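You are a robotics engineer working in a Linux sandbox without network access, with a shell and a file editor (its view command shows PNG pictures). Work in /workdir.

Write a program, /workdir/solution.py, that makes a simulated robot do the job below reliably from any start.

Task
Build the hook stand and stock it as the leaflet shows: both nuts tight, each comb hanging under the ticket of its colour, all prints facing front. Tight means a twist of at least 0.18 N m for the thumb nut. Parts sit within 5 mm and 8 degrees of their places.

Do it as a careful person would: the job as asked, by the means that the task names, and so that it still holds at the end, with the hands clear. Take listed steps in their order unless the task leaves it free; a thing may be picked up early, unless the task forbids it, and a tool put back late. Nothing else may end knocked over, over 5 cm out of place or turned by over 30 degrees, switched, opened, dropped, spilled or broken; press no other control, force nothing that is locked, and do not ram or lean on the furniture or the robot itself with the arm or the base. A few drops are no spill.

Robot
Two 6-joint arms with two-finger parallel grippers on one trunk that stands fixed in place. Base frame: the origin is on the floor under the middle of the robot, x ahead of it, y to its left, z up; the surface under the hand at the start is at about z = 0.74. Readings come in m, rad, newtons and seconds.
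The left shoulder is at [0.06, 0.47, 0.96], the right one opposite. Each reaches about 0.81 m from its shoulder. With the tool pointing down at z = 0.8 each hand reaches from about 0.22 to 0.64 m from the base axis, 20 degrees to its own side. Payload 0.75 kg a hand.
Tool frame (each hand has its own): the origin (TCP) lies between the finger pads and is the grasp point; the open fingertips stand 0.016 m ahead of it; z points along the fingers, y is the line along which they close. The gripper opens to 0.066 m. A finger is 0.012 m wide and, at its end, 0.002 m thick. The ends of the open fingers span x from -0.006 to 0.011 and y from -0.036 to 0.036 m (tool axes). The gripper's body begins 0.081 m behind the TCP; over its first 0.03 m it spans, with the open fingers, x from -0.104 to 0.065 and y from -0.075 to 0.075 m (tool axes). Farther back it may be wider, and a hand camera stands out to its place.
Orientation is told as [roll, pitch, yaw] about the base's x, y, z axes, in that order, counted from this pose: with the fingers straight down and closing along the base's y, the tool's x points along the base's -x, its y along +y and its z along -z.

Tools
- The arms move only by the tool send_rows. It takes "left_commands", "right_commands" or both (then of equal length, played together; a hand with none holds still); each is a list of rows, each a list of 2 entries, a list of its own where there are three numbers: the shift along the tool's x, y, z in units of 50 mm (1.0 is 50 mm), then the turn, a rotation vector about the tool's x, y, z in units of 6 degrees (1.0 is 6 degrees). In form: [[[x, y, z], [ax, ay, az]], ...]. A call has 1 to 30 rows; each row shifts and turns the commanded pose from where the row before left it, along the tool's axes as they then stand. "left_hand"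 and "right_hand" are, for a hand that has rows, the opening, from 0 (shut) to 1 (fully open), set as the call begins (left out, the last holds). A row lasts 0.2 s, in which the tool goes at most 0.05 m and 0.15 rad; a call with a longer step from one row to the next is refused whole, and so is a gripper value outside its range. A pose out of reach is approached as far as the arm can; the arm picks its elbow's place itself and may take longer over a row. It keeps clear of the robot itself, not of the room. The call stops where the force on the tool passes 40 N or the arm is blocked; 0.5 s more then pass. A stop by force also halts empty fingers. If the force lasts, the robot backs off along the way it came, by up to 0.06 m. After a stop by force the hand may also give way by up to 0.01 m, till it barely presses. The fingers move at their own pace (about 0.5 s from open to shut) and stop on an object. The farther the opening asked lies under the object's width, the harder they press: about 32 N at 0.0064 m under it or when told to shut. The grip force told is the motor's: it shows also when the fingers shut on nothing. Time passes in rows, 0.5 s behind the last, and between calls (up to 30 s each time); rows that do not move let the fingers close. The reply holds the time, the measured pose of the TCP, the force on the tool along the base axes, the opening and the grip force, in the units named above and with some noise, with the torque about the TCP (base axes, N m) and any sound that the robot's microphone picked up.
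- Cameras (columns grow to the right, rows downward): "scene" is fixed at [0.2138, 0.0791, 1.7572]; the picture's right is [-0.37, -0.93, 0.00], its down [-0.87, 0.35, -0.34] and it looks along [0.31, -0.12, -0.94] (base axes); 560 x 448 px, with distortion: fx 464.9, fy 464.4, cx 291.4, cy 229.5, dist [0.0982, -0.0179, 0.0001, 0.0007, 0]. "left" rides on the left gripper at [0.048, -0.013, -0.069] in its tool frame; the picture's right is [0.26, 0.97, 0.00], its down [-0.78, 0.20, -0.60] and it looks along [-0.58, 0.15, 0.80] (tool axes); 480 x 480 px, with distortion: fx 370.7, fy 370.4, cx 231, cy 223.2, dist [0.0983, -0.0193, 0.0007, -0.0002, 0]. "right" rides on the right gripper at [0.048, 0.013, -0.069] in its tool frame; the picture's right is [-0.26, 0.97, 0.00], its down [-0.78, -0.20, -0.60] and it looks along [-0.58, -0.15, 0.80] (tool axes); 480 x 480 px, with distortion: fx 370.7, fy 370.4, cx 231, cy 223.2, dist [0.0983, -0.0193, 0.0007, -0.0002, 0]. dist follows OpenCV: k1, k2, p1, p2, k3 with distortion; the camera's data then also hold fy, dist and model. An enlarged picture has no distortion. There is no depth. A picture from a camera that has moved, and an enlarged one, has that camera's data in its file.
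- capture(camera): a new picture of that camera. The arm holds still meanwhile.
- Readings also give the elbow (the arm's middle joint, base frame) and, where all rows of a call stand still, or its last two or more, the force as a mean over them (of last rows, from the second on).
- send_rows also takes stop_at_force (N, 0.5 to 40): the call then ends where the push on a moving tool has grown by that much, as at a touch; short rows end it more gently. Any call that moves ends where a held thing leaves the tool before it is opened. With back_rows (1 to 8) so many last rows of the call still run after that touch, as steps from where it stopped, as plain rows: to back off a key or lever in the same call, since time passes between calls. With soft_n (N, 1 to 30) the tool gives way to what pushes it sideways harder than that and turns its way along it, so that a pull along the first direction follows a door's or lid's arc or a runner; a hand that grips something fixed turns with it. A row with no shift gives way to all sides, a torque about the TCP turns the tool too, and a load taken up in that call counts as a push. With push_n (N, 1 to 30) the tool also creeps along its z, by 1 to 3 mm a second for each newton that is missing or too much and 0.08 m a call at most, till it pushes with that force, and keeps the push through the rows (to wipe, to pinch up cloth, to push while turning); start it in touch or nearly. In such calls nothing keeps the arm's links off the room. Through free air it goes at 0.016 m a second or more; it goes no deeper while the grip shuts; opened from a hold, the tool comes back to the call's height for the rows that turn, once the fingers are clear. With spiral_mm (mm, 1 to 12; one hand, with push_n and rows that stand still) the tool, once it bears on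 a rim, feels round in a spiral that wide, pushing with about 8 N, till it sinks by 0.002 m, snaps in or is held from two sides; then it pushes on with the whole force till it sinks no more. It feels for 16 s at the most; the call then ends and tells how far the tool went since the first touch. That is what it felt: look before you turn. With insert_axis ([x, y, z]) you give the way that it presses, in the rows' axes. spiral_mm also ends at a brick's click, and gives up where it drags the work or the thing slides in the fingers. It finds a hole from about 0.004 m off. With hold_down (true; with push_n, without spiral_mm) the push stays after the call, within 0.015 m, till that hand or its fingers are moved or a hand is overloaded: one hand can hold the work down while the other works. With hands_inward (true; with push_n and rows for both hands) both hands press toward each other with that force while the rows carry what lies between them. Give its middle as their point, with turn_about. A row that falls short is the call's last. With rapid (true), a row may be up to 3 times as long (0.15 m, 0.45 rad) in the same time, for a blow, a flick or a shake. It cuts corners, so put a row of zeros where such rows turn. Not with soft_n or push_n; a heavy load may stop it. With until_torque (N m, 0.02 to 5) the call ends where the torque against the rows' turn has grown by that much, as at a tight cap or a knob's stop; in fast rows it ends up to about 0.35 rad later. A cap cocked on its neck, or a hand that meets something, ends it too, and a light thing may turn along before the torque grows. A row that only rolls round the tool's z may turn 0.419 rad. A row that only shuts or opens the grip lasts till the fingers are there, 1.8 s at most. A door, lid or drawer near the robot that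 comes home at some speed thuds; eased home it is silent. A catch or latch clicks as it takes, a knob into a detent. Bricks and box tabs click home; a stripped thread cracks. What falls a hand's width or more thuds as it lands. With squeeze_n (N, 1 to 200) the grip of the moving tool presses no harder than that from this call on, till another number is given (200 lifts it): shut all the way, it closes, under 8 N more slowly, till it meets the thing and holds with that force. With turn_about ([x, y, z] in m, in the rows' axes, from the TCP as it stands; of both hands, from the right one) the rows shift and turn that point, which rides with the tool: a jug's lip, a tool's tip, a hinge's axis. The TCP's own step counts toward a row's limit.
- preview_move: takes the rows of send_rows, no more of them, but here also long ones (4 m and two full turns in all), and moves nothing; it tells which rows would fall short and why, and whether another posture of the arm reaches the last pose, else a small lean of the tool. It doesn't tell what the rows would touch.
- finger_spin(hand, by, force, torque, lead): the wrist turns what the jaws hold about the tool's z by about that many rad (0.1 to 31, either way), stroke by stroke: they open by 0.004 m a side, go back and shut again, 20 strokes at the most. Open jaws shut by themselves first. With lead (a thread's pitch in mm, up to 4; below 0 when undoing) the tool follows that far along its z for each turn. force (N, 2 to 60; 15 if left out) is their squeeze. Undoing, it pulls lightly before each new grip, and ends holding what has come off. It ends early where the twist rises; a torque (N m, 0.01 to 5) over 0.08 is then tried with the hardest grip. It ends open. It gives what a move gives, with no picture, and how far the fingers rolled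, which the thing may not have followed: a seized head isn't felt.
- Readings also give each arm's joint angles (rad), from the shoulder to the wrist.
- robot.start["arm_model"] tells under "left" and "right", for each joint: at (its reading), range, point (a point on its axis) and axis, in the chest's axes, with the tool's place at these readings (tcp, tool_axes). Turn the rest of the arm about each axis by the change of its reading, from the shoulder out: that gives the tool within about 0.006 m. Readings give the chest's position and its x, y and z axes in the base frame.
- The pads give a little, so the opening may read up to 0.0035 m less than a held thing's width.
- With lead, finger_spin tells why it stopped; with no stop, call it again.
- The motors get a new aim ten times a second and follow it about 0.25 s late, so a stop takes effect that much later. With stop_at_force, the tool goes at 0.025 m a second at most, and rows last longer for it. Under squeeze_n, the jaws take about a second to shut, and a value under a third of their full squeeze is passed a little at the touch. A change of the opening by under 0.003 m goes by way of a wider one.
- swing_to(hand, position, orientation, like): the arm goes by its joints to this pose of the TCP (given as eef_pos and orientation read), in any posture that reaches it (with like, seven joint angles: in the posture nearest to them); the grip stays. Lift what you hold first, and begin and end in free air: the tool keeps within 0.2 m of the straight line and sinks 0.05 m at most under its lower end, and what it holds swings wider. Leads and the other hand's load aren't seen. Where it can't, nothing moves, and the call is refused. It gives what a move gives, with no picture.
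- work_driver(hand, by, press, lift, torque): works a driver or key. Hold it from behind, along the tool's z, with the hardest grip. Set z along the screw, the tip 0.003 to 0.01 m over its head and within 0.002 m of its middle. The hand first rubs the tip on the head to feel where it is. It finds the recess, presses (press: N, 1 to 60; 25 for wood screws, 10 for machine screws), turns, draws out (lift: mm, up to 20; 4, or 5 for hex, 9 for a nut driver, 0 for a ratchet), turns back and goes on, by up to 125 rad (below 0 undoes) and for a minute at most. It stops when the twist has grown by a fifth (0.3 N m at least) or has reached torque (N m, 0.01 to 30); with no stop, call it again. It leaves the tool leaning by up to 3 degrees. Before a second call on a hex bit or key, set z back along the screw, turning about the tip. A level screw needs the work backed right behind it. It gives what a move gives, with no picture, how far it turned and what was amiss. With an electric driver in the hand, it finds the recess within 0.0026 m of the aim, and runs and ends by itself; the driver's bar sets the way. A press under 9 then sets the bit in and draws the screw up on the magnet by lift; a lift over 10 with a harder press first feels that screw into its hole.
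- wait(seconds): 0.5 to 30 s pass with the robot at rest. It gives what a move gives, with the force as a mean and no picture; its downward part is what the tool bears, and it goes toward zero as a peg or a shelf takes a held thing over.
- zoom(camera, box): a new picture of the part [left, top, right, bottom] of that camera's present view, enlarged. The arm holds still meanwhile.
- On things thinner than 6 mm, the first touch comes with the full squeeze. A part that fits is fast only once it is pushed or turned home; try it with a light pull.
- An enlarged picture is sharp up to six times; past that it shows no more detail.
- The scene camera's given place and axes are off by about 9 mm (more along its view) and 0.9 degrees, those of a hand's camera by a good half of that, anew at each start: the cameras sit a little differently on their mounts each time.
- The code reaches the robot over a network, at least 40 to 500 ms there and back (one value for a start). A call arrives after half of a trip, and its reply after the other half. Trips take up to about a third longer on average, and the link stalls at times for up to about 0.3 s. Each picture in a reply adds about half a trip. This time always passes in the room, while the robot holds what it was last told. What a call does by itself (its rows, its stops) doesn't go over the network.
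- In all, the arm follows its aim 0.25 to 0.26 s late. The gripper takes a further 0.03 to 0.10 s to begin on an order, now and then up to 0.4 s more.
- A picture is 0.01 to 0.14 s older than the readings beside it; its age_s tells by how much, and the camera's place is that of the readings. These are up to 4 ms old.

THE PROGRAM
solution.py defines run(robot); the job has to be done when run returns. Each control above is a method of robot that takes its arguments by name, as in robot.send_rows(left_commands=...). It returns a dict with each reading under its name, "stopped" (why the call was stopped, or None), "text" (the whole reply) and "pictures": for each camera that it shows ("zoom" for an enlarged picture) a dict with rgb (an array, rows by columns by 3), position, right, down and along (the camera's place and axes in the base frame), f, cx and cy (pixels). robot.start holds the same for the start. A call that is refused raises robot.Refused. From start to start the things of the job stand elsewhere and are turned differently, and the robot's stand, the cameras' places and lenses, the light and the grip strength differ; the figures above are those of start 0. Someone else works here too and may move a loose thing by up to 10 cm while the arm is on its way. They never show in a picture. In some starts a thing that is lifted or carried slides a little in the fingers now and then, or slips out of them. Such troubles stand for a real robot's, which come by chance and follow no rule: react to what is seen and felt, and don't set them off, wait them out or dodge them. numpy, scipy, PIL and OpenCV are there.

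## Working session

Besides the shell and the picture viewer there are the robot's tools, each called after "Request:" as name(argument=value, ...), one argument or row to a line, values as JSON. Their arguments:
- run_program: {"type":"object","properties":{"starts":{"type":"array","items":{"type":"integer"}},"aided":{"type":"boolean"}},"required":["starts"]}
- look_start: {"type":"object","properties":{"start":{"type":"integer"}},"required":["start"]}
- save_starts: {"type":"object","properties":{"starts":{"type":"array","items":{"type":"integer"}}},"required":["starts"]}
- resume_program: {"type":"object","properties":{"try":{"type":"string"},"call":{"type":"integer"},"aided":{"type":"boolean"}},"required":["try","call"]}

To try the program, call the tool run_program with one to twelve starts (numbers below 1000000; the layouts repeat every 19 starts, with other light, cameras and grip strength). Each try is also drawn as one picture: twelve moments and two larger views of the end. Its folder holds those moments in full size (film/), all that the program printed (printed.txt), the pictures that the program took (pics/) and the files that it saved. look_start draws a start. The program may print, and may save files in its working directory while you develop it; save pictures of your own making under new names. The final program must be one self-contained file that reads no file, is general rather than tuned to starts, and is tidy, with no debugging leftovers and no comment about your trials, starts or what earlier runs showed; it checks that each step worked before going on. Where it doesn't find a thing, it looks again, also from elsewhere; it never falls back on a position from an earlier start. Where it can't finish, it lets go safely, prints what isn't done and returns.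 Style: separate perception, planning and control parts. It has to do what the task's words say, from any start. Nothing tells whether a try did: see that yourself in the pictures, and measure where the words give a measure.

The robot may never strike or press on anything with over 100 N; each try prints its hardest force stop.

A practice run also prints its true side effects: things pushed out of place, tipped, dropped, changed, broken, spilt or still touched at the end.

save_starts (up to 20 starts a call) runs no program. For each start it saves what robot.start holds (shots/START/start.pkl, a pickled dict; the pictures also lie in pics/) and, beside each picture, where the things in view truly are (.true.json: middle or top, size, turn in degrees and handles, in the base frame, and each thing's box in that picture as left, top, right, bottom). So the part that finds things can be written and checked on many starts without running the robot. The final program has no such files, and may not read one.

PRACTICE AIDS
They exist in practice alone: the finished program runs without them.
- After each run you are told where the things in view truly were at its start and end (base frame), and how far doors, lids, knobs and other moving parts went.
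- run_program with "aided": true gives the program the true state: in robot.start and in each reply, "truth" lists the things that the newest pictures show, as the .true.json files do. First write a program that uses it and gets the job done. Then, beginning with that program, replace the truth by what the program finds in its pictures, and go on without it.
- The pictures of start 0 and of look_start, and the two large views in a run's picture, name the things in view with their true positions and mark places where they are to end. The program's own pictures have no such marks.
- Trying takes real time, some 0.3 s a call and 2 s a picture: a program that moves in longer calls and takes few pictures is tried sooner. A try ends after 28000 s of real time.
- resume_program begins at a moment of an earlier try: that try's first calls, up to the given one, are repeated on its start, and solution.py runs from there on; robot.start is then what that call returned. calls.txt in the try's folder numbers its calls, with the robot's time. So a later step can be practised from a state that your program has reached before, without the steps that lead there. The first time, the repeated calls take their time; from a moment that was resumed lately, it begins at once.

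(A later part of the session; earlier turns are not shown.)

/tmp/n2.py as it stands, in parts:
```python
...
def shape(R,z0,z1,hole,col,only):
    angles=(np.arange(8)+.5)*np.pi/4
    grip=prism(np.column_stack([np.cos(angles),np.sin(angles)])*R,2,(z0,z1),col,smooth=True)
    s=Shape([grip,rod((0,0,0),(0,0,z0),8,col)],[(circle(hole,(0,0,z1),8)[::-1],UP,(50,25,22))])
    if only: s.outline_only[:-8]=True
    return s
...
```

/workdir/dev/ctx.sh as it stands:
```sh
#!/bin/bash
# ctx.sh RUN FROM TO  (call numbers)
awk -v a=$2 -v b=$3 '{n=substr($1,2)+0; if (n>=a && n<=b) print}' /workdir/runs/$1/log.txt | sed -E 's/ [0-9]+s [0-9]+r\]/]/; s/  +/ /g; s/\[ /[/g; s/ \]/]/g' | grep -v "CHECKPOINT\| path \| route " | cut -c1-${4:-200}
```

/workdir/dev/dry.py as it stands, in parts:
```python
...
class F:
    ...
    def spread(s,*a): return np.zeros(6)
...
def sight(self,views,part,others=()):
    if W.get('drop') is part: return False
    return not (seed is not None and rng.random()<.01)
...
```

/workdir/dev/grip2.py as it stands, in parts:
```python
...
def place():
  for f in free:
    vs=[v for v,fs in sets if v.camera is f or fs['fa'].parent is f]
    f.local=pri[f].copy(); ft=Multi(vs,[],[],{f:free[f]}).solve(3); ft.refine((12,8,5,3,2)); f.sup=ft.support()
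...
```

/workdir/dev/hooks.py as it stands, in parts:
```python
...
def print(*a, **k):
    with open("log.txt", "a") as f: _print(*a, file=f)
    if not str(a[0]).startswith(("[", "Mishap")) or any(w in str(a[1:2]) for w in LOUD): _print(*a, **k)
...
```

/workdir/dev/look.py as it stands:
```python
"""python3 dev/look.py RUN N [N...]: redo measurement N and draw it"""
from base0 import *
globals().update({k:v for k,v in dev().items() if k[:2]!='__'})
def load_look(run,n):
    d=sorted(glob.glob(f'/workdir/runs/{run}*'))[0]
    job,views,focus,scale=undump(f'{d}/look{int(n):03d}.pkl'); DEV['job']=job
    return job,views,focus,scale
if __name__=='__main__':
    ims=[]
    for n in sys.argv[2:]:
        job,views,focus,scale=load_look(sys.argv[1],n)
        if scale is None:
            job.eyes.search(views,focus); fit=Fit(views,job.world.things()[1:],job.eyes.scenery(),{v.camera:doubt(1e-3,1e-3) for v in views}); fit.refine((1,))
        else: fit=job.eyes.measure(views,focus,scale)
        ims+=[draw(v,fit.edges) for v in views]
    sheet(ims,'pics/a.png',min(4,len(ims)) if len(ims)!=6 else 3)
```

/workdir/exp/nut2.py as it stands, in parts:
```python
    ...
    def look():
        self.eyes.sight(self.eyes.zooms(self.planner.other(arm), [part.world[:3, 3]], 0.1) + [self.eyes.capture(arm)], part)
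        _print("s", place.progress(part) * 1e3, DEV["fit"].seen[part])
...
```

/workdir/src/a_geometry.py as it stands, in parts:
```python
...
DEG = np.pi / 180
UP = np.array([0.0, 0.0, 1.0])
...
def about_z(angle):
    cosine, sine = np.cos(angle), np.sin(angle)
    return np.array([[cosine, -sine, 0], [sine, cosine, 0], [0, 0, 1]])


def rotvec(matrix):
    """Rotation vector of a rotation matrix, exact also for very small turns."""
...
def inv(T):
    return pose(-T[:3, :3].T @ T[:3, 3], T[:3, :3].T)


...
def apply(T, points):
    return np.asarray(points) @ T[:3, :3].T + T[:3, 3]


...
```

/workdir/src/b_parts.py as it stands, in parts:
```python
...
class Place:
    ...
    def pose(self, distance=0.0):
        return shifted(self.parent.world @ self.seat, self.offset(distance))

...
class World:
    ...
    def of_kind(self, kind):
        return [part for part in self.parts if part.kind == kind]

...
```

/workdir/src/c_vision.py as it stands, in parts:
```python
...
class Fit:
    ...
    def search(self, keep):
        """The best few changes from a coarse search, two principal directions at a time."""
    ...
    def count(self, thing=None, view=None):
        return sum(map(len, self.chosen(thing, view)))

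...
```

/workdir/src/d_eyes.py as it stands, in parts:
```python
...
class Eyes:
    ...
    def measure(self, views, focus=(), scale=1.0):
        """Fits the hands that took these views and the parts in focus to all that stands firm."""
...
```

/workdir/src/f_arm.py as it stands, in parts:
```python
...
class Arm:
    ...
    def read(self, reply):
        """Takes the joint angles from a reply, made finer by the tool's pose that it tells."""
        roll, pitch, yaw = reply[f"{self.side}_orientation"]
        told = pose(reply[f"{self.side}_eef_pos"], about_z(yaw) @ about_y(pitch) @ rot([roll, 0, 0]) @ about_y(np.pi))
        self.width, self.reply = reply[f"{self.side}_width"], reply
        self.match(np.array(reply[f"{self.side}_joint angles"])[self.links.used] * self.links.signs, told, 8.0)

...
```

```bash
cd /workdir/dev; cat > t_b24.py <<'EOF'
from look import *
for run,ns in (('031_start24',(65,66,67)),('031_start27',(54,55)),):
  for n in ns:
    job,views,focus,scale=load_look(run,n); w=job.world; ups=w.of_kind('upright'); bar=w.of_kind('bar')[0]
    if bar not in focus: continue
    fit=job.eyes.measure(views,[*focus,*ups],scale); B=inv(w.base.world)
    print(n,[ (apply(B@u.world,UP*0.165)*1e3, round(fit.seen[u],2),fit.count(u), fit.spread(u,w.base,UP*.165)[:3]*1e3) for u in ups], 'holes',apply(B@bar.world,bar.tips).ravel()*1e3, fit.spread(bar,w.base,bar.tips[0])[:3]*1e3, fit.spread(bar,w.base,bar.tips[1])[:3]*1e3)
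EOF
python3 t_b24.py | cut -c1-330 | grep -v look; cd ..; dev/ctx.sh 031_start24 200 470 | grep "truth upright" | tail -8; python3 dev/look.py 031_start24 66 >/dev/null
```

```text
65 [(array([  42.36, -150.51,  179.  ]), 0.09, 50, array([2.78, 3.35, 0.7 ])), (array([ 48.61, 152.74, 178.9 ]), 0.75, 41, array([1.94, 1.31, 0.7 ]))] holes [  43.1  -148.66  179.35   41.64  151.33  180.69] [0.3  0.24 0.36] [0.38 0.24 0.38]
66 [(array([  42.36, -150.51,  179.  ]), 0.09, 38, array([2.83, 3.42, 0.7 ])), (array([ 49.35, 154.77, 178.84]), 0.69, 32, array([2.1 , 1.45, 0.71]))] holes [  43.35 -148.89  179.95   40.78  151.1   180.82] [0.32 0.26 0.38] [0.42 0.26 0.42]
67 [(array([  42.36, -150.51,  179.  ]), 0.1, 37, array([2.84, 3.42, 0.7 ])), (array([ 47.01, 155.69, 178.86]), 0.58, 48, array([0.55, 0.39, 0.7 ]))] holes [  47.63 -145.03  177.74   44.11  153.66  149.97] [0.58 0.27 0.67] [0.38 0.23 0.62]
54 [(array([ 43.46, 150.97, 179.  ]), 0.66, 159, array([0.18, 0.2 , 0.19])), (array([  43.63, -150.27,  179.  ]), 0.57, 213, array([0.21, 0.15, 0.21]))] holes [  44.89 -151.06  191.87   45.5   148.88  197.45] [0.18 0.12 0.18] [0.18 0.12 0.17]
55 [(array([ 43.87, 150.  , 179.  ]), 0.62, 123, array([0.22, 0.38, 0.24])), (array([  43.53, -150.53,  179.  ]), 0.55, 139, array([0.28, 0.2 , 0.3 ]))] holes [  41.81 -150.18  187.18   42.08  149.82  186.92] [0.19 0.13 0.2 ] [0.18 0.13 0.18]
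[337] truth upright [421. 141. 865.] -179.0 2 moved 3
[338] truth upright [421. 140. 861.] -179.0 2 moved 4
[339] truth upright [421. 140. 859.] -179.0 2 moved 2
[340] truth upright [421. 140. 852.] -179.0 2 moved 7
[341] truth upright [421. 140. 845.] -180.0 2 moved 7
[342] truth upright [421. 140. 838.] -180.0 2 moved 7
[345] truth upright [423. 138. 837.] 180.0 0 moved 3
[450] truth upright [420. -161. 837.] 0.0 0 moved 2
```

View /workdir/pics/a.png

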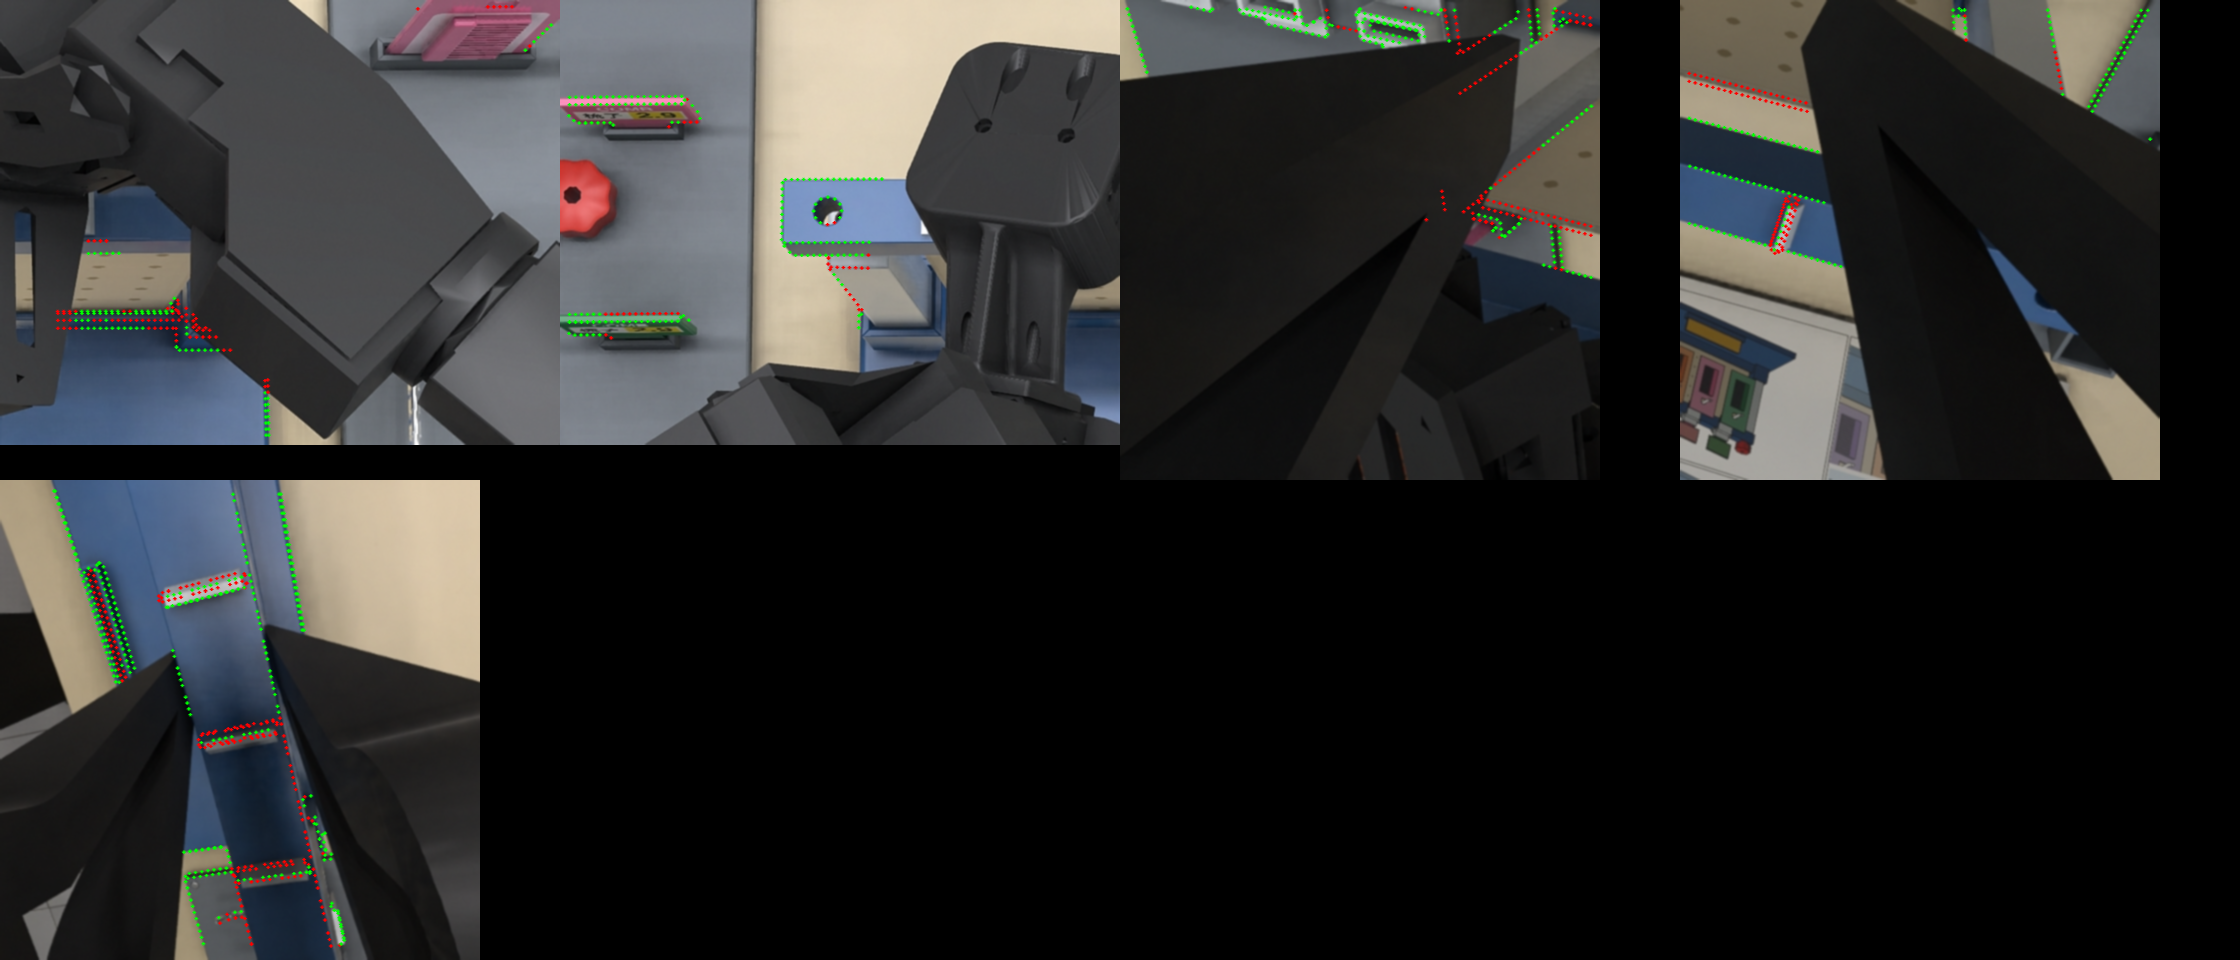

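```bash
cd /workdir; sed -n 1,330p src/c_vision.py
```

```text
# ======================================================================================
# Perception: fitting the shapes' edges to pictures
# ======================================================================================

def camera_pose(picture):
    return trued(pose(picture["position"], np.column_stack([picture["right"], picture["down"], picture["along"]])))


class View:
    """One picture, with the frame of the camera that took it (x right, y down, z along)."""

    def __init__(self, picture, camera):
        self.camera = camera
        self.image = cv2.GaussianBlur(picture["rgb"].astype(np.float32), (0, 0), 0.8)
        self.focal = np.array([picture["f"], picture.get("fy", picture["f"])])
        self.centre = np.array([picture["cx"], picture["cy"]])
        self.radial = np.asarray(picture.get("dist", np.zeros(5)))[:2]
        self.size = np.array(self.image.shape[1::-1])
        self.field = self.flats(np.array([[6.0, 6.0], self.size - 7.0]))

    def stretch(self, flat):
        r2 = np.minimum((flat ** 2).sum(-1, keepdims=True), 3.0)
        return 1 + self.radial[0] * r2 + self.radial[1] * r2 ** 2

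    def pixels(self, flat):
        return flat * self.stretch(flat) * self.focal + self.centre

    def flats(self, pixels):
        flat = bent = (np.asarray(pixels, float) - self.centre) / self.focal
        for _ in range(4):
            flat = bent / self.stretch(flat)
        return flat

    def project(self, points):
        seen = apply(inv(self.camera.world), points)
        return self.pixels(seen[..., :2] / np.maximum(seen[..., 2:], 1e-3))

    def on_level(self, pixels, height):
        """Where the rays through these pixels meet a level plane."""
        T, flat = self.camera.world, self.flats(pixels)
        rays = flat @ T[:3, :2].T + T[:3, 2]
        return T[:3, 3] + rays * (height - T[2, 3]) / rays[..., 2:]

    def inside(self, pixels, margin=0.0):
        return ((pixels >= margin) & (pixels <= self.size - 1 - margin)).all(-1)

    def shows(self, points, margin=0.0):
        return (apply(inv(self.camera.world), points)[..., 2] > 0.02) & self.inside(self.project(points), margin)

    def sample(self, pixels):
        grid = np.ascontiguousarray(pixels, np.float32)
        return cv2.remap(self.image, grid, None, cv2.INTER_LINEAR, borderMode=cv2.BORDER_REPLICATE)


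class Caster:
    """Tells, for rays of one camera, how far they get and which colour they should meet."""

    def __init__(self, camera_pose, things):
        to_camera = inv(camera_pose)
        planes, colours, hulls = [], [], []
        for thing in things:
            T, shape = to_camera @ thing.world, thing.shape
            normals = shape.planes[..., :3] @ T[:3, :3].T
            planes.append(np.concatenate([normals, (shape.planes[..., 3] - normals @ T[:3, 3])[..., None]], -1))
            colours.append(shape.colours)
            hulls.append(apply(T, shape.hulls))
        self.planes = np.concatenate(planes).astype(np.float32)
        rise = self.planes[..., :3] @ to_camera[:3, 2]
        self.colours = np.concatenate(colours) * (0.58 + 0.42 * np.clip(rise, -0.4, 1))[..., None]
        hulls = np.concatenate(hulls)
        flat = hulls[..., :2] / np.maximum(hulls[..., 2:], 1e-4)
        self.low, self.high = flat.min(1), flat.max(1)
        self.low[(hulls[..., 2] < 1e-3).any(1)], self.high[(hulls[..., 2] < 1e-3).any(1)] = -9, 9
        self.low[(hulls[..., 2] < 1e-3).all(1)] = 99

    def cast(self, flat):
        depth, colour = np.full(len(flat), 9.0), np.tile(ROOM_GREY, (len(flat), 1))
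        if not len(flat):
            return depth, colour
        near = np.nonzero((self.low < flat.max(0)).all(1) & (self.high > flat.min(0)).all(1))[0]
        low, high, x, y = self.low[near], self.high[near], flat[:, :1], flat[:, 1:]
        ray, solid = np.nonzero((x > low[:, 0]) & (x < high[:, 0]) & (y > low[:, 1]) & (y < high[:, 1]))
        solid = near[solid]
        planes, aim = self.planes[solid], flat[ray].astype(np.float32)
        slope = planes[..., 0] * aim[:, :1] + planes[..., 1] * aim[:, 1:] + planes[..., 2]
        slope[slope == 0] = 1e-9
        reach = -planes[..., 3] / slope
        entries = np.where(slope < 0, reach, -np.inf)
        face, entry = entries.argmax(1), entries.max(1)
        hit = np.nonzero((entry < np.where(slope > 0, reach, np.inf).min(1)) & (entry > 2 * MM))[0]
        hit = hit[np.argsort(-entry[hit])]
        depth[ray[hit]], colour[ray[hit]] = entry[hit], self.colours[solid[hit], face[hit]]
        return depth, colour


class Edges:
    """Points along the edges of one thing that should show in one view, and what the picture has near them."""
    CANDIDATES = 4

    def __init__(self, view, thing, caster, spacing, limit):
        self.view, self.thing = view, thing
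        shape, T = thing.shape, inv(view.camera.world) @ thing.world
        edge, fraction = self.spread(view, shape, T, spacing)
        start, end = shape.corners[shape.ends[edge, 0]], shape.corners[shape.ends[edge, 1]]
        points = start + (end - start) * fraction[:, None]
        seen = apply(T, points)
        ahead = seen + unit(end - start) @ T[:3, :3].T * 1e-4
        flat = seen[:, :2] / seen[:, 2:]
        along = unit(view.pixels(ahead[:, :2] / ahead[:, 2:]) - view.pixels(flat))
        across = along[:, ::-1] * [1, -1]
        step = across * 1.3 / view.focal
        depth, colour = caster.cast(np.vstack([flat - step, flat + step, flat - step / 20, flat + step / 20]))
        depth, colour = depth.reshape(4, -1), colour.reshape(4, -1, 3)
        painted = shape.paint[edge].any(1)
        colour[0, painted] = shape.paint[edge[painted]]
        contrast = (colour[1] - colour[0]) / (colour[1] + colour[0] + 30).mean(1, keepdims=True)
        strength = np.linalg.norm(contrast, axis=1)
        sharp = painted | (np.abs(colour[3] - colour[2]).max(1) > 3)
        clear = (depth[2:].max(0) > seen[:, 2] - 0.4 * MM) & (depth[:2].min(0) > seen[:, 2] - 8 * MM)
        keep = np.nonzero(clear & sharp & (strength > 0.07))[0]
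        if len(keep) > limit:
            keep = keep[np.linspace(0, len(keep) - 1, limit).astype(int)]
        self.edge, self.fraction, self.points = edge[keep], fraction[keep], points[keep]
        self.pixels, self.across, self.along = view.pixels(flat[keep]), across[keep], along[keep]
        self.contrast, self.strength = unit(contrast[keep]), strength[keep]
        self.scale = view.focal[0] / seen[keep, 2]
        repeats = np.minimum(np.bincount(self.edge, minlength=1)[self.edge], 12)
        self.variance = 0.5 ** 2 + repeats * (0.07 * MM * self.scale) ** 2
        self.reach = self.response = self.offsets = self.weights = None

    @staticmethod
    def spread(view, shape, T, spacing):
        """Even steps in the picture along the edges that face the camera."""
        ends = apply(T, shape.corners)[shape.ends]
        facing = np.einsum("efk,ek->ef", shape.normals @ T[:3, :3].T, ends[:, 0]) < 0
        edge = np.nonzero(np.where(shape.outline_only, facing[:, 0] != facing[:, 1], facing.any(1)))[0]
        start, run = ends[edge, 0], ends[edge, 1] - ends[edge, 0]
        (left, top), (right, bottom) = view.field
        walls = np.array([[1, 0, -left], [-1, 0, right], [0, 1, -top], [0, -1, bottom], [0, 0, 1]])
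        offset, slope = start @ walls.T - [0, 0, 0, 0, 0.02], run @ walls.T + 1e-12
        first = np.maximum(np.where(slope > 0, -offset / slope, 0).max(1), 0)
        last = np.minimum(np.where(slope < 0, -offset / slope, 1).min(1), 1)
        shown = last > first
        edge, start, run, first, last = edge[shown], start[shown], run[shown], first[shown], last[shown]
        a, b = start + run * first[:, None], start + run * last[:, None]
        length = np.linalg.norm(a[:, :2] / a[:, 2:] - b[:, :2] / b[:, 2:], axis=1) * view.focal[0]
        count = np.where(length > 2.5, np.maximum(length // spacing, 1), 0).astype(int)
        which = np.repeat(np.arange(len(edge)), count)
        share = (np.arange(len(which)) - np.repeat(np.cumsum(count) - count, count) + 0.5) / count[which]
        share = share * a[which, 2] / (share * a[which, 2] + (1 - share) * b[which, 2])
        return edge[which], first[which] + share * (last - first)[which]

    def __len__(self):
        return len(self.points)

    def scan(self, reach):
        """How much the picture looks like the expected edge, at each pixel across it (0 to 1)."""
        self.reach = reach = int(np.ceil(reach)) + 1
        steps = np.arange(-reach - 1, reach + 2.0)
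        line = self.pixels[:, None] + steps[:, None] * self.across[:, None]
        profile = sum(self.view.sample(line + k * self.along[:, None]) for k in (-1.5, 0, 1.5)) / 3
        change = profile[:, 2:] - profile[:, :-2]
        match = np.einsum("nsk,nk->ns", change, self.contrast)
        agreement = np.maximum(match, 0) / (np.linalg.norm(change, axis=2) + 1e-3)
        rise = np.maximum(match, 0) * self.view.inside(line[:, 1:-1], 1)
        level = (profile[:, 2:] + profile[:, :-2]).mean(2) + 30
        relative = rise * agreement / level / np.minimum(0.05 + 0.25 * self.strength, 0.16)[:, None]
        self.response = relative ** 2 / (relative ** 2 + 0.6)
        before, middle, after = rise[:, :-2], rise[:, 1:-1], rise[:, 2:]
        peaks = np.where((middle > before) & (middle >= after), self.response[:, 1:-1], 0)
        best = np.argsort(-peaks, axis=1)[:, :self.CANDIDATES]
        before, middle, after = (np.take_along_axis(side, best, 1) for side in (before, middle, after))
        self.weights = np.take_along_axis(peaks, best, 1)
        self.offsets = best + 1 - reach + np.clip((after - before) / (4 * middle - 2 * (before + after) + 1e-6), -1, 1)

    def moved(self):
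        """How far across its edge each point lies now from where the picture was scanned."""
        return ((self.view.project(apply(self.thing.world, self.points)) - self.pixels) * self.across).sum(1)

    def gradient(self, frame, pivot):
        """Pixels across the edges for each unit of a twist of this frame, in the axes of its pivot."""
        sign = (frame in self.thing.chain()) - (frame in self.view.camera.chain())
        if not sign:
            return None
        T, points = self.view.camera.world, apply(self.thing.world, self.points)
        seen = (points - T[:3, 3]) @ T[:3, :3]
        flat = seen[:, :2] / seen[:, 2:]
        pull = np.column_stack([self.across, -(self.across * flat).sum(1)]) @ T[:3, :3].T
        pull *= sign * self.view.focal[0] * self.view.stretch(flat) / seen[:, 2:]
        axes = frame.world @ pivot
        return np.hstack([pull @ axes[:3, :3], cross(points - axes[:3, 3], pull) @ axes[:3, :3]])

    def matches(self, moved, tolerance):
        """For each point: the pixels to its likeliest edge in the picture, and the trust in that."""
        errors = self.offsets - moved[:, None]
        trust = self.weights / (1 + (errors / np.reshape(tolerance, (-1, 1))) ** 2) ** 2
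        best = trust.argmax(1)[:, None]
        return np.take_along_axis(errors, best, 1)[:, 0], np.take_along_axis(trust, best, 1)[:, 0]


Doubt = namedtuple("Doubt", "sizes pivot")


def doubt(shift_mm, turn_deg, pivot=np.eye(4)):
    """Standard deviations of a frame's place, along and about the axes of a pivot that is fixed in it."""
    return Doubt(np.concatenate([np.broadcast_to(shift_mm, 3) * MM, np.broadcast_to(turn_deg, 3) * DEG]), pivot)


class Fit:
    """Moves the free frames, each within its doubt, till the edges of the things lie on those in the views.

    Edges whose place in a view hangs on one of the pending frames are left out.
    """

    def __init__(self, views, subjects, scenery, free, pending=(), limit=250):
        self.views, self.subjects, self.scenery, self.limit = views, subjects, scenery, limit
        self.frames, self.pending = list(free), set(pending)
        self.doubts = np.concatenate([unsure.sizes for unsure in free.values()])
        self.pivots = [unsure.pivot for unsure in free.values()]
        self.priors = self.state()
        self.edges, self.normal, self.seen = [], np.eye(len(self.doubts)), {}

    def state(self):
        return [frame.local.copy() for frame in self.frames]

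    def restore(self, state):
        for frame, local in zip(self.frames, state):
            frame.local = local.copy()

    def sample(self):
        self.edges = []
        for view in self.views:
            things = [thing for thing in self.subjects if self.matters(view, thing)]
            if things:
                caster = Caster(view.camera.world, [thing for thing in self.scenery if self.in_sight(view, thing)])
                self.edges += [Edges(view, thing, caster, 6, self.limit) for thing in things]
        self.edges = [edges for edges in self.edges if len(edges) >= 3]
        return bool(self.edges)

    def matters(self, view, thing):
        between = set(thing.chain()) ^ set(view.camera.chain())
        return not between & self.pending and not between.isdisjoint(self.frames) and self.in_sight(view, thing)

    @staticmethod
    def in_sight(view, thing):
        corners = apply(inv(view.camera.world) @ thing.world, thing.shape.bounds)
        low, high = view.field
        flat, depth = corners[:, :2], corners[:, 2:]
        return (depth > 0).any() and (flat > low * depth).any(0).all() and (flat < high * depth).any(0).all()

    def jacobian(self, edges):
        """Pixels across the edges for each standard deviation of each free frame."""
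        result = np.zeros((len(edges), len(self.doubts)))
        for i, (frame, pivot) in enumerate(zip(self.frames, self.pivots)):
            gradient = edges.gradient(frame, pivot)
            if gradient is not None:
                result[:, 6 * i:6 * i + 6] = gradient
        return result * self.doubts

    def step(self, change):
        for frame, pivot, twist in zip(self.frames, self.pivots, (change * self.doubts).reshape(-1, 6)):
            frame.local = trued(frame.local @ pivot @ pose(twist[:3], rot(twist[3:])) @ inv(pivot))

    def drift(self):
        moves = [inv(prior @ pivot) @ frame.local @ pivot
                 for prior, frame, pivot in zip(self.priors, self.frames, self.pivots)]
        return np.concatenate([twist_between(np.eye(4), move) for move in moves]) / self.doubts

    def search(self, keep):
        """The best few changes from a coarse search, two principal directions at a time."""
        jacobian = np.vstack([self.jacobian(edges) for edges in self.edges])
        power, axes = np.linalg.eigh(jacobian.T @ jacobian / len(jacobian))
        sizes, axes = np.sqrt(np.maximum(power[::-1], 1e-12)), axes[:, ::-1]
        reach = int(min(3.0 * np.percentile(np.linalg.norm(jacobian, axis=1), 85) + 4, 200))
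        for edges in self.edges:
            edges.scan(reach)
        thin = slice(None, None, 1 + len(jacobian) // 350)
        response = np.vstack([edges.response for edges in self.edges])[thin].astype(np.float32)
        effect = (jacobian @ axes)[thin].astype(np.float32)
        rows = np.arange(len(response)) * (response.shape[1] + 2)
        beam = np.zeros((1, len(sizes)))
        for first in range(0, 6, 2):
            if sizes[first] < 1.0:
                break
            slack = max(1.2, 0.6 * np.linalg.norm(sizes[first + 2:]), sizes[first] / 12)
            table = cv2.dilate(response, np.ones((1, 2 * int(slack) + 1), np.uint8))
            table = cv2.GaussianBlur(table, (0, 1), slack / 2)
            table = np.pad(table - 0.6 * table.mean(1, keepdims=True), ((0, 0), (1, 1)))
            counts = [int(min(3 * sizes[k] / slack, 30)) for k in (first, first + 1)]
            grid = np.array(list(itertools.product(*(np.linspace(-3, 3, 2 * n + 1) * (n > 0) for n in counts))))
            trials = np.repeat(beam, len(grid), 0)
            trials[:, first:first + 2] = np.tile(grid, (len(beam), 1))
            columns = trials[:, :first + 2].astype(np.float32) @ effect[:, :first + 2].T + reach + 2.5
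            scores = table.ravel()[rows + np.clip(columns, 0, table.shape[1] - 1).astype(np.int32)].mean(1)
            scores -= 0.004 * (trials ** 2).sum(1)
            beam = []
            while len(beam) < keep + 2 and scores.max() > -9:
                beam.append(trials[scores.argmax()])
                scores[np.linalg.norm((trials - beam[-1]) * sizes, axis=1) < 2 * slack] = -99
            beam = np.array(beam)
        return beam[:keep] @ axes.T

    def refine(self, tolerances):
        """Gauss-Newton steps with ever stricter matches; gives the share of edge points that were found."""
        if not self.sample():
            return 0.0
        for edges in self.edges:
            edges.scan(2 * tolerances[0] + 2)
        jacobians = [self.jacobian(edges) for edges in self.edges]
        for tolerance in tolerances:
            self.normal, pull = np.eye(len(self.doubts)), -self.drift()
            for edges, jacobian in zip(self.edges, jacobians):
                errors, trust = edges.matches(edges.moved(), np.hypot(tolerance, 0.2 * MM * edges.scale))
                weighted = jacobian.T * trust / (edges.variance + (tolerance / 3) ** 2)
                self.normal += weighted @ jacobian
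                pull += weighted @ errors
            self.step(np.linalg.solve(self.normal, pull))
        return self.support()

    def solve(self, tries=3):
        if not self.sample():
            return self
        start, results = self.state(), []
        for change in self.search(tries) if tries else [0.0]:
            self.restore(start)
            self.step(change)
            support = self.refine((5, 4, 3, 2, 1.5))
            results.append((support - 0.003 * (self.drift() ** 2).sum(), self.state()))
```

```bash
cd /workdir; for r in 031_start26 031_start27 031_start31; do python3 - $r <<'EOF'
import sys,re,numpy as np
T={}
for l in open(f'runs/{sys.argv[1]}/log.txt'):
    m=re.search(r'truth (.*?) \[(.*?)\] (\S+) (\S+)',l)
    if m:
        p=np.array(m.group(2).split(),float); k=m.group(1)
        if k in('display hook','upright'):
            if p[2]<(850 if k[0]=='d' else 830): continue
            k+=str(int((p[1]-T['hook stand base'][0][1]+136)//68))
        T[k]=(p,m.group(3),m.group(4))
b=T['hook stand base']; a=np.radians(float(b[1])+90); R=np.array([[np.cos(a),np.sin(a),0],[-np.sin(a),np.cos(a),0],[0,0,1]])
print(sys.argv[1],'; '.join(f"{k} {(R@(v[0]-b[0]*[1,1,0])).round().astype(int)} {v[1]} {v[2]}" for k,v in T.items()))
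EOF
done; grep -h "done; misfit" runs/031_start{26,27,31}/log.txt | grep False | cut -c1-80; rm -f pics/a.png; python3 - <<'EOF'
import cv2
i=cv2.imread('/workdir/runs/031_start27/film.png'); print(i.shape); h=i.shape[0]; cv2.imwrite('/workdir/pics/a.png',i[int(h*0.52):])
EOF
```

```text
031_start26 hook bar [ 43   0 900] -91.0 0; hook stand base [  0   0 762] -91.0 0; upright5 [200 251 899] -90.0 0; upright0 [  45 -130  909] -177.0 4; upright-1 [  41 -149  837] 178.0 0; upright6 [203 309 858] -90.0 0; upright4 [ 41 150 837] -91.0 0; dotted back panel [ 43   1 820] -91.0 1; display hook-5 [  -6 -428  867] -90.0 1; display hook2 [  5  33 903] -91.0 0; display hook3 [  5 102 903] -91.0 0; display hook-4 [  -6 -377  868] -91.0 1; display hook1 [  6 -34 902] -91.0 2; display hook0 [   6 -101  902] -91.0 2; display hook-1 [ -84 -185 1008] -91.0 1; green comb [ -8 102 854] -89.0 2; pink comb [ -5  33 855] -90.0 2; orange comb [ -7 -35 854] -91.0 3; purple comb [  -7 -101  854] -91.0 1; orange ticket [ 41 -33 933] -92.0 3; pink ticket [ 40  34 933] -91.0 3; green ticket [ 39 103 933] -91.0 7
031_start27 hook bar [ 43  -1 900] 90.0 0; hook stand base [  0   0 762] -91.0 0; upright6 [ 99 315 916] -91.0 1; upright-1 [  44 -151  837] -91.0 1; upright5 [219 272 856] -90.0 1; upright4 [ 42 150 837] -91.0 1; dotted back panel [ 39   0 820] -91.0 3; display hook-1 [ -78 -187 1009] -91.0 1; display hook0 [   7 -104  902] -90.0 2; display hook3 [  4  99 903] -90.0 0; display hook-3 [ -36 -323  976] -89.0 1; display hook2 [  5  32 902] -90.0 2; display hook1 [  6 -37 902] -90.0 2; green comb [-10 100 854] -92.0 2; pink comb [ -7  33 854] -91.0 3; orange comb [ -7 -37 854] -88.0 3; purple comb [  -7 -104  854] -90.0 2; orange ticket [ 40 -36 933] -90.0 4; pink ticket [ 40  33 932] -90.0 1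; green ticket [ 38 100 933] -90.0 7
031_start31 hook bar [ 42   0 900] 90.0 0; hook stand base [  0   0 762] -90.0 0; upright6 [261 273 898] -90.0 0; upright7 [ 214  343 1004] -91.0 0; upright0 [-11 -77 848] -180.0 1; upright-1 [  43 -150  837] 180.0 0; upright5 [265 271 857] -90.0 0; upright4 [ 42 150 837] -180.0 0; dotted back panel [ 45   0 820] -90.0 2; display hook-3 [  -4 -322  972] -89.0 1; display hook1 [  7 -33 903] -90.0 0; display hook3 [  6 102 903] -90.0 0; display hook2 [  6  35 902] -90.0 2; display hook0 [   6 -101  902] -90.0 2; display hook-2 [   5 -240  972] -90.0 0; green comb [ -7 102 854] -91.0 3; pink comb [ -7  35 855] -90.0 2; orange comb [ -7 -33 854] -90.0 2; purple comb [  -6 -102  855] -90.0 1; orange ticket [ 41 -32 934] -89.0 1; pink ticket [ 41  36 933] -90.0 2; green ticket [ 39 102 933] -90.0 4
[56 113s 142r]  done; misfit [1.  1.4] False
[82 148s 185r]  done; misfit [2.8 0.4] False
[885 1358s 1493r]  done; misfit [3.3 1.4] False
[968 1490s 1622r]  done; misfit [3.8 1.2] False
[1045 1607s 1752r]  done; misfit [4.2 1.9] False
[53 108s 149r]  done; misfit [2.5 0.4] False
[115 204s 254r]  done; misfit [2.8 2.5] False
[56 108s 154r]  done; misfit [3.2 0.1] False
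[118 201s 253r]  done; misfit [2.1 0.7] False
[240 359s 386r]  done; misfit [4.9 0.5] False
(1000, 1280, 3)
```

View /workdir/pics/a.png

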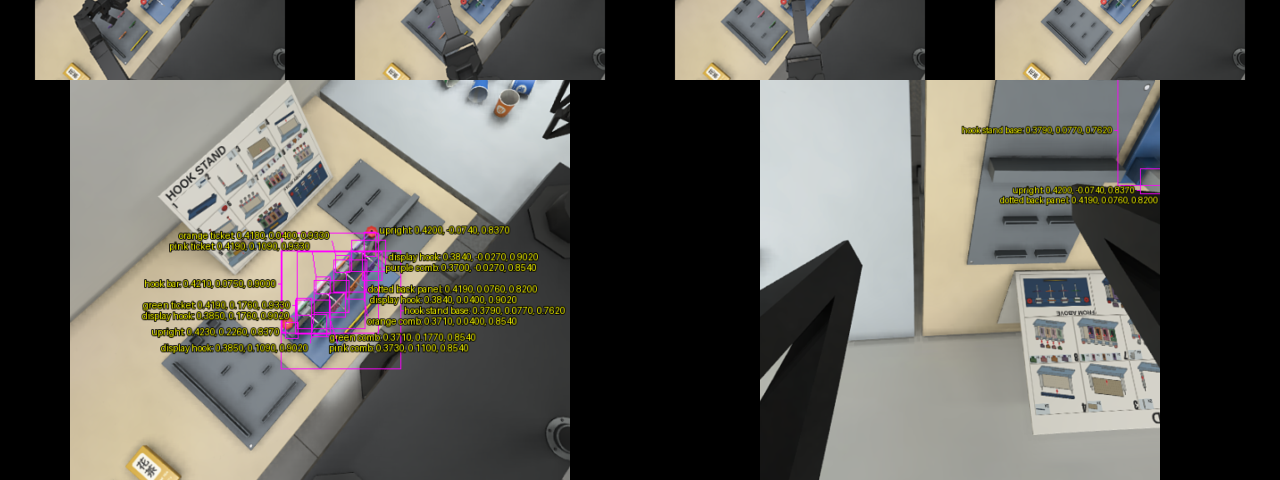

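```bash
cd /workdir/dev; cat > t_chk.py <<'EOF'
from look import *
import re,io,contextlib
for run in sys.argv[2:]:
  L=open(f'/workdir/runs/{run}/log.txt').read().splitlines(); T={}; last=None
  for l in L:
    m=re.search(r'truth (.*?) \[(.*?)\] (\S+) (\S+)',l)
    if m: T[m.group(1)]=np.array(m.group(2).split(),float),float(m.group(3))
    m=re.search(r' look(\d+) x1.0',l)
    if m: last=int(m.group(1))
    m=re.search(r'CARRY (.*?) (left|right)',l)
    if m: name=m.group(1)
    if 'done; misfit' in l and sys.argv[1] in name:
        job,views,focus,scale=load_look(run,last); p=focus[0]
        with contextlib.redirect_stdout(io.StringIO()): job.eyes.sight(views,p)
        w=job.world; B=inv(w.base.world); b=T['hook stand base']; t=T.get(name)
        tr=t and about_z(-(b[1]+90)*DEG)@(t[0]-b[0]*[1,1,0])-[0,0,740]
        print(run[-2:],name,'tip',(apply(inv(p.place.pose())@p.world,p.tips[0])-p.tips[0])*1e3,'rot',rotvec((inv(p.place.pose())@p.world)[:3,:3])/DEG,'mid',apply(B@p.world,p.shape.middle)*1e3,'true',tr,f'{DEV["fit"].seen[p]:.2f}/{DEV["fit"].count(p)}',DEV['fit'].spread(p,p.parent,p.tips[0])[:3]*1e3,l[-6:])
EOF
python3 t_chk.py comb 031_start26 031_start27 031_start31
```

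```text
26 green comb tip [ 1.65  0.89 -0.02] rot [-1.18  0.04 -0.11] mid [ -5.33 100.41 115.53] true [ -5.76 100.91 115.  ] 0.77/256 [0.09 0.09 0.12] ] True
26 pink comb tip [ 3.15  1.13 -0.02] rot [-1.26  0.22 -0.53] mid [ -3.59  35.12 115.39] true [ -4.61  34.92 115.  ] 0.82/267 [0.07 0.09 0.12]  False
26 pink comb tip [ 3.08 -0.08 -0.01] rot [-0.66  0.43  0.09] mid [ -2.58  33.69 114.12] true [ -4.61  34.92 115.  ] 0.53/258 [0.08 0.12 0.15] ] True
26 orange comb tip [ 3.8  -0.5  -0.02] rot [ 1.    0.54 -0.23] mid [ -3.09 -34.44 114.98] true [ -4.42 -33.08 115.  ] 0.77/256 [0.12 0.11 0.13]  False
26 orange comb tip [ 0.95 -0.54 -0.02] rot [ 1.2  -0.29  0.28] mid [ -6.45 -33.68 115.63] true [ -8.41 -34.15 114.  ] 0.83/239 [0.12 0.12 0.14] ] True
26 purple comb tip [ 3.9  -0.82 -0.03] rot [ 1.3  -0.62  1.22] mid [  -1.18 -102.96  115.64] true [  -4.24 -101.09  115.  ] 0.54/215 [0.15 0.21 0.19]  False
26 purple comb tip [ 2.15 -2.28 -0.04] rot [1.61 0.35 0.27] mid [  -2.81 -106.89  113.79] true [  -2.22 -102.05  115.  ] 0.44/176 [0.17 0.25 0.19] ] True
26 purple comb tip [ 0.81  0.2  -0.01] rot [ 0.76 -0.04 -0.28] mid [  -6.34 -100.84  116.16] true [  -7.24 -101.14  114.  ] 0.63/303 [0.07 0.1  0.16] ] True
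27 green comb tip [-0.01  0.71 -0.02] rot [-1.11  0.06 -1.36] mid [ -8.87  99.49 115.9 ] true [ -9.74  99.85 114.  ] 0.75/246 [0.08 0.09 0.13] ] True
27 pink comb tip [ 1.82  1.14 -0.02] rot [-1.16  0.24 -0.79] mid [ -6.8   34.18 115.6 ] true [ -7.57  32.87 114.  ] 0.86/246 [0.07 0.09 0.11] ] True
27 orange comb tip [ 0.75 -0.81 -0.02] rot [1.28 0.39 1.98] mid [ -7.35 -35.21 115.39] true [ -7.37 -36.13 114.  ] 0.86/265 [0.08 0.09 0.11] ] True
27 purple comb tip [ 0.88 -1.02 -0.05] rot [ 1.88 -0.07  0.16] mid [  -6.72 -103.4   115.3 ] true [  -6.2  -103.12  114.  ] 0.83/228 [0.08 0.1  0.13] ] True
31 green comb tip [ 1.57  0.86 -0.02] rot [-1.35 -0.13 -1.16] mid [ -6.96 102.9  114.81] true [ -7. 103. 114.] 0.73/244 [0.09 0.1  0.13] ] True
31 pink comb tip [ 1.8   0.89 -0.02] rot [-1.09  0.33 -0.7 ] mid [ -7.44  35.3  115.7 ] true [ -7.  35. 115.] 0.79/220 [0.14 0.15 0.13] ] True
31 orange comb tip [ 0.49  0.3  -0.01] rot [-0.24  0.8  -0.42] mid [ -8.33 -32.35 115.71] true [ -7. -33. 114.] 0.86/252 [0.11 0.08 0.1 ] ] True
31 purple comb tip [ 2.27  0.21 -0.01] rot [-0.58 -0.29 -0.13] mid [  -5.18 -100.18  115.17] true [  -5. -101.  114.] 0.67/270 [0.08 0.11 0.15] ] True
```

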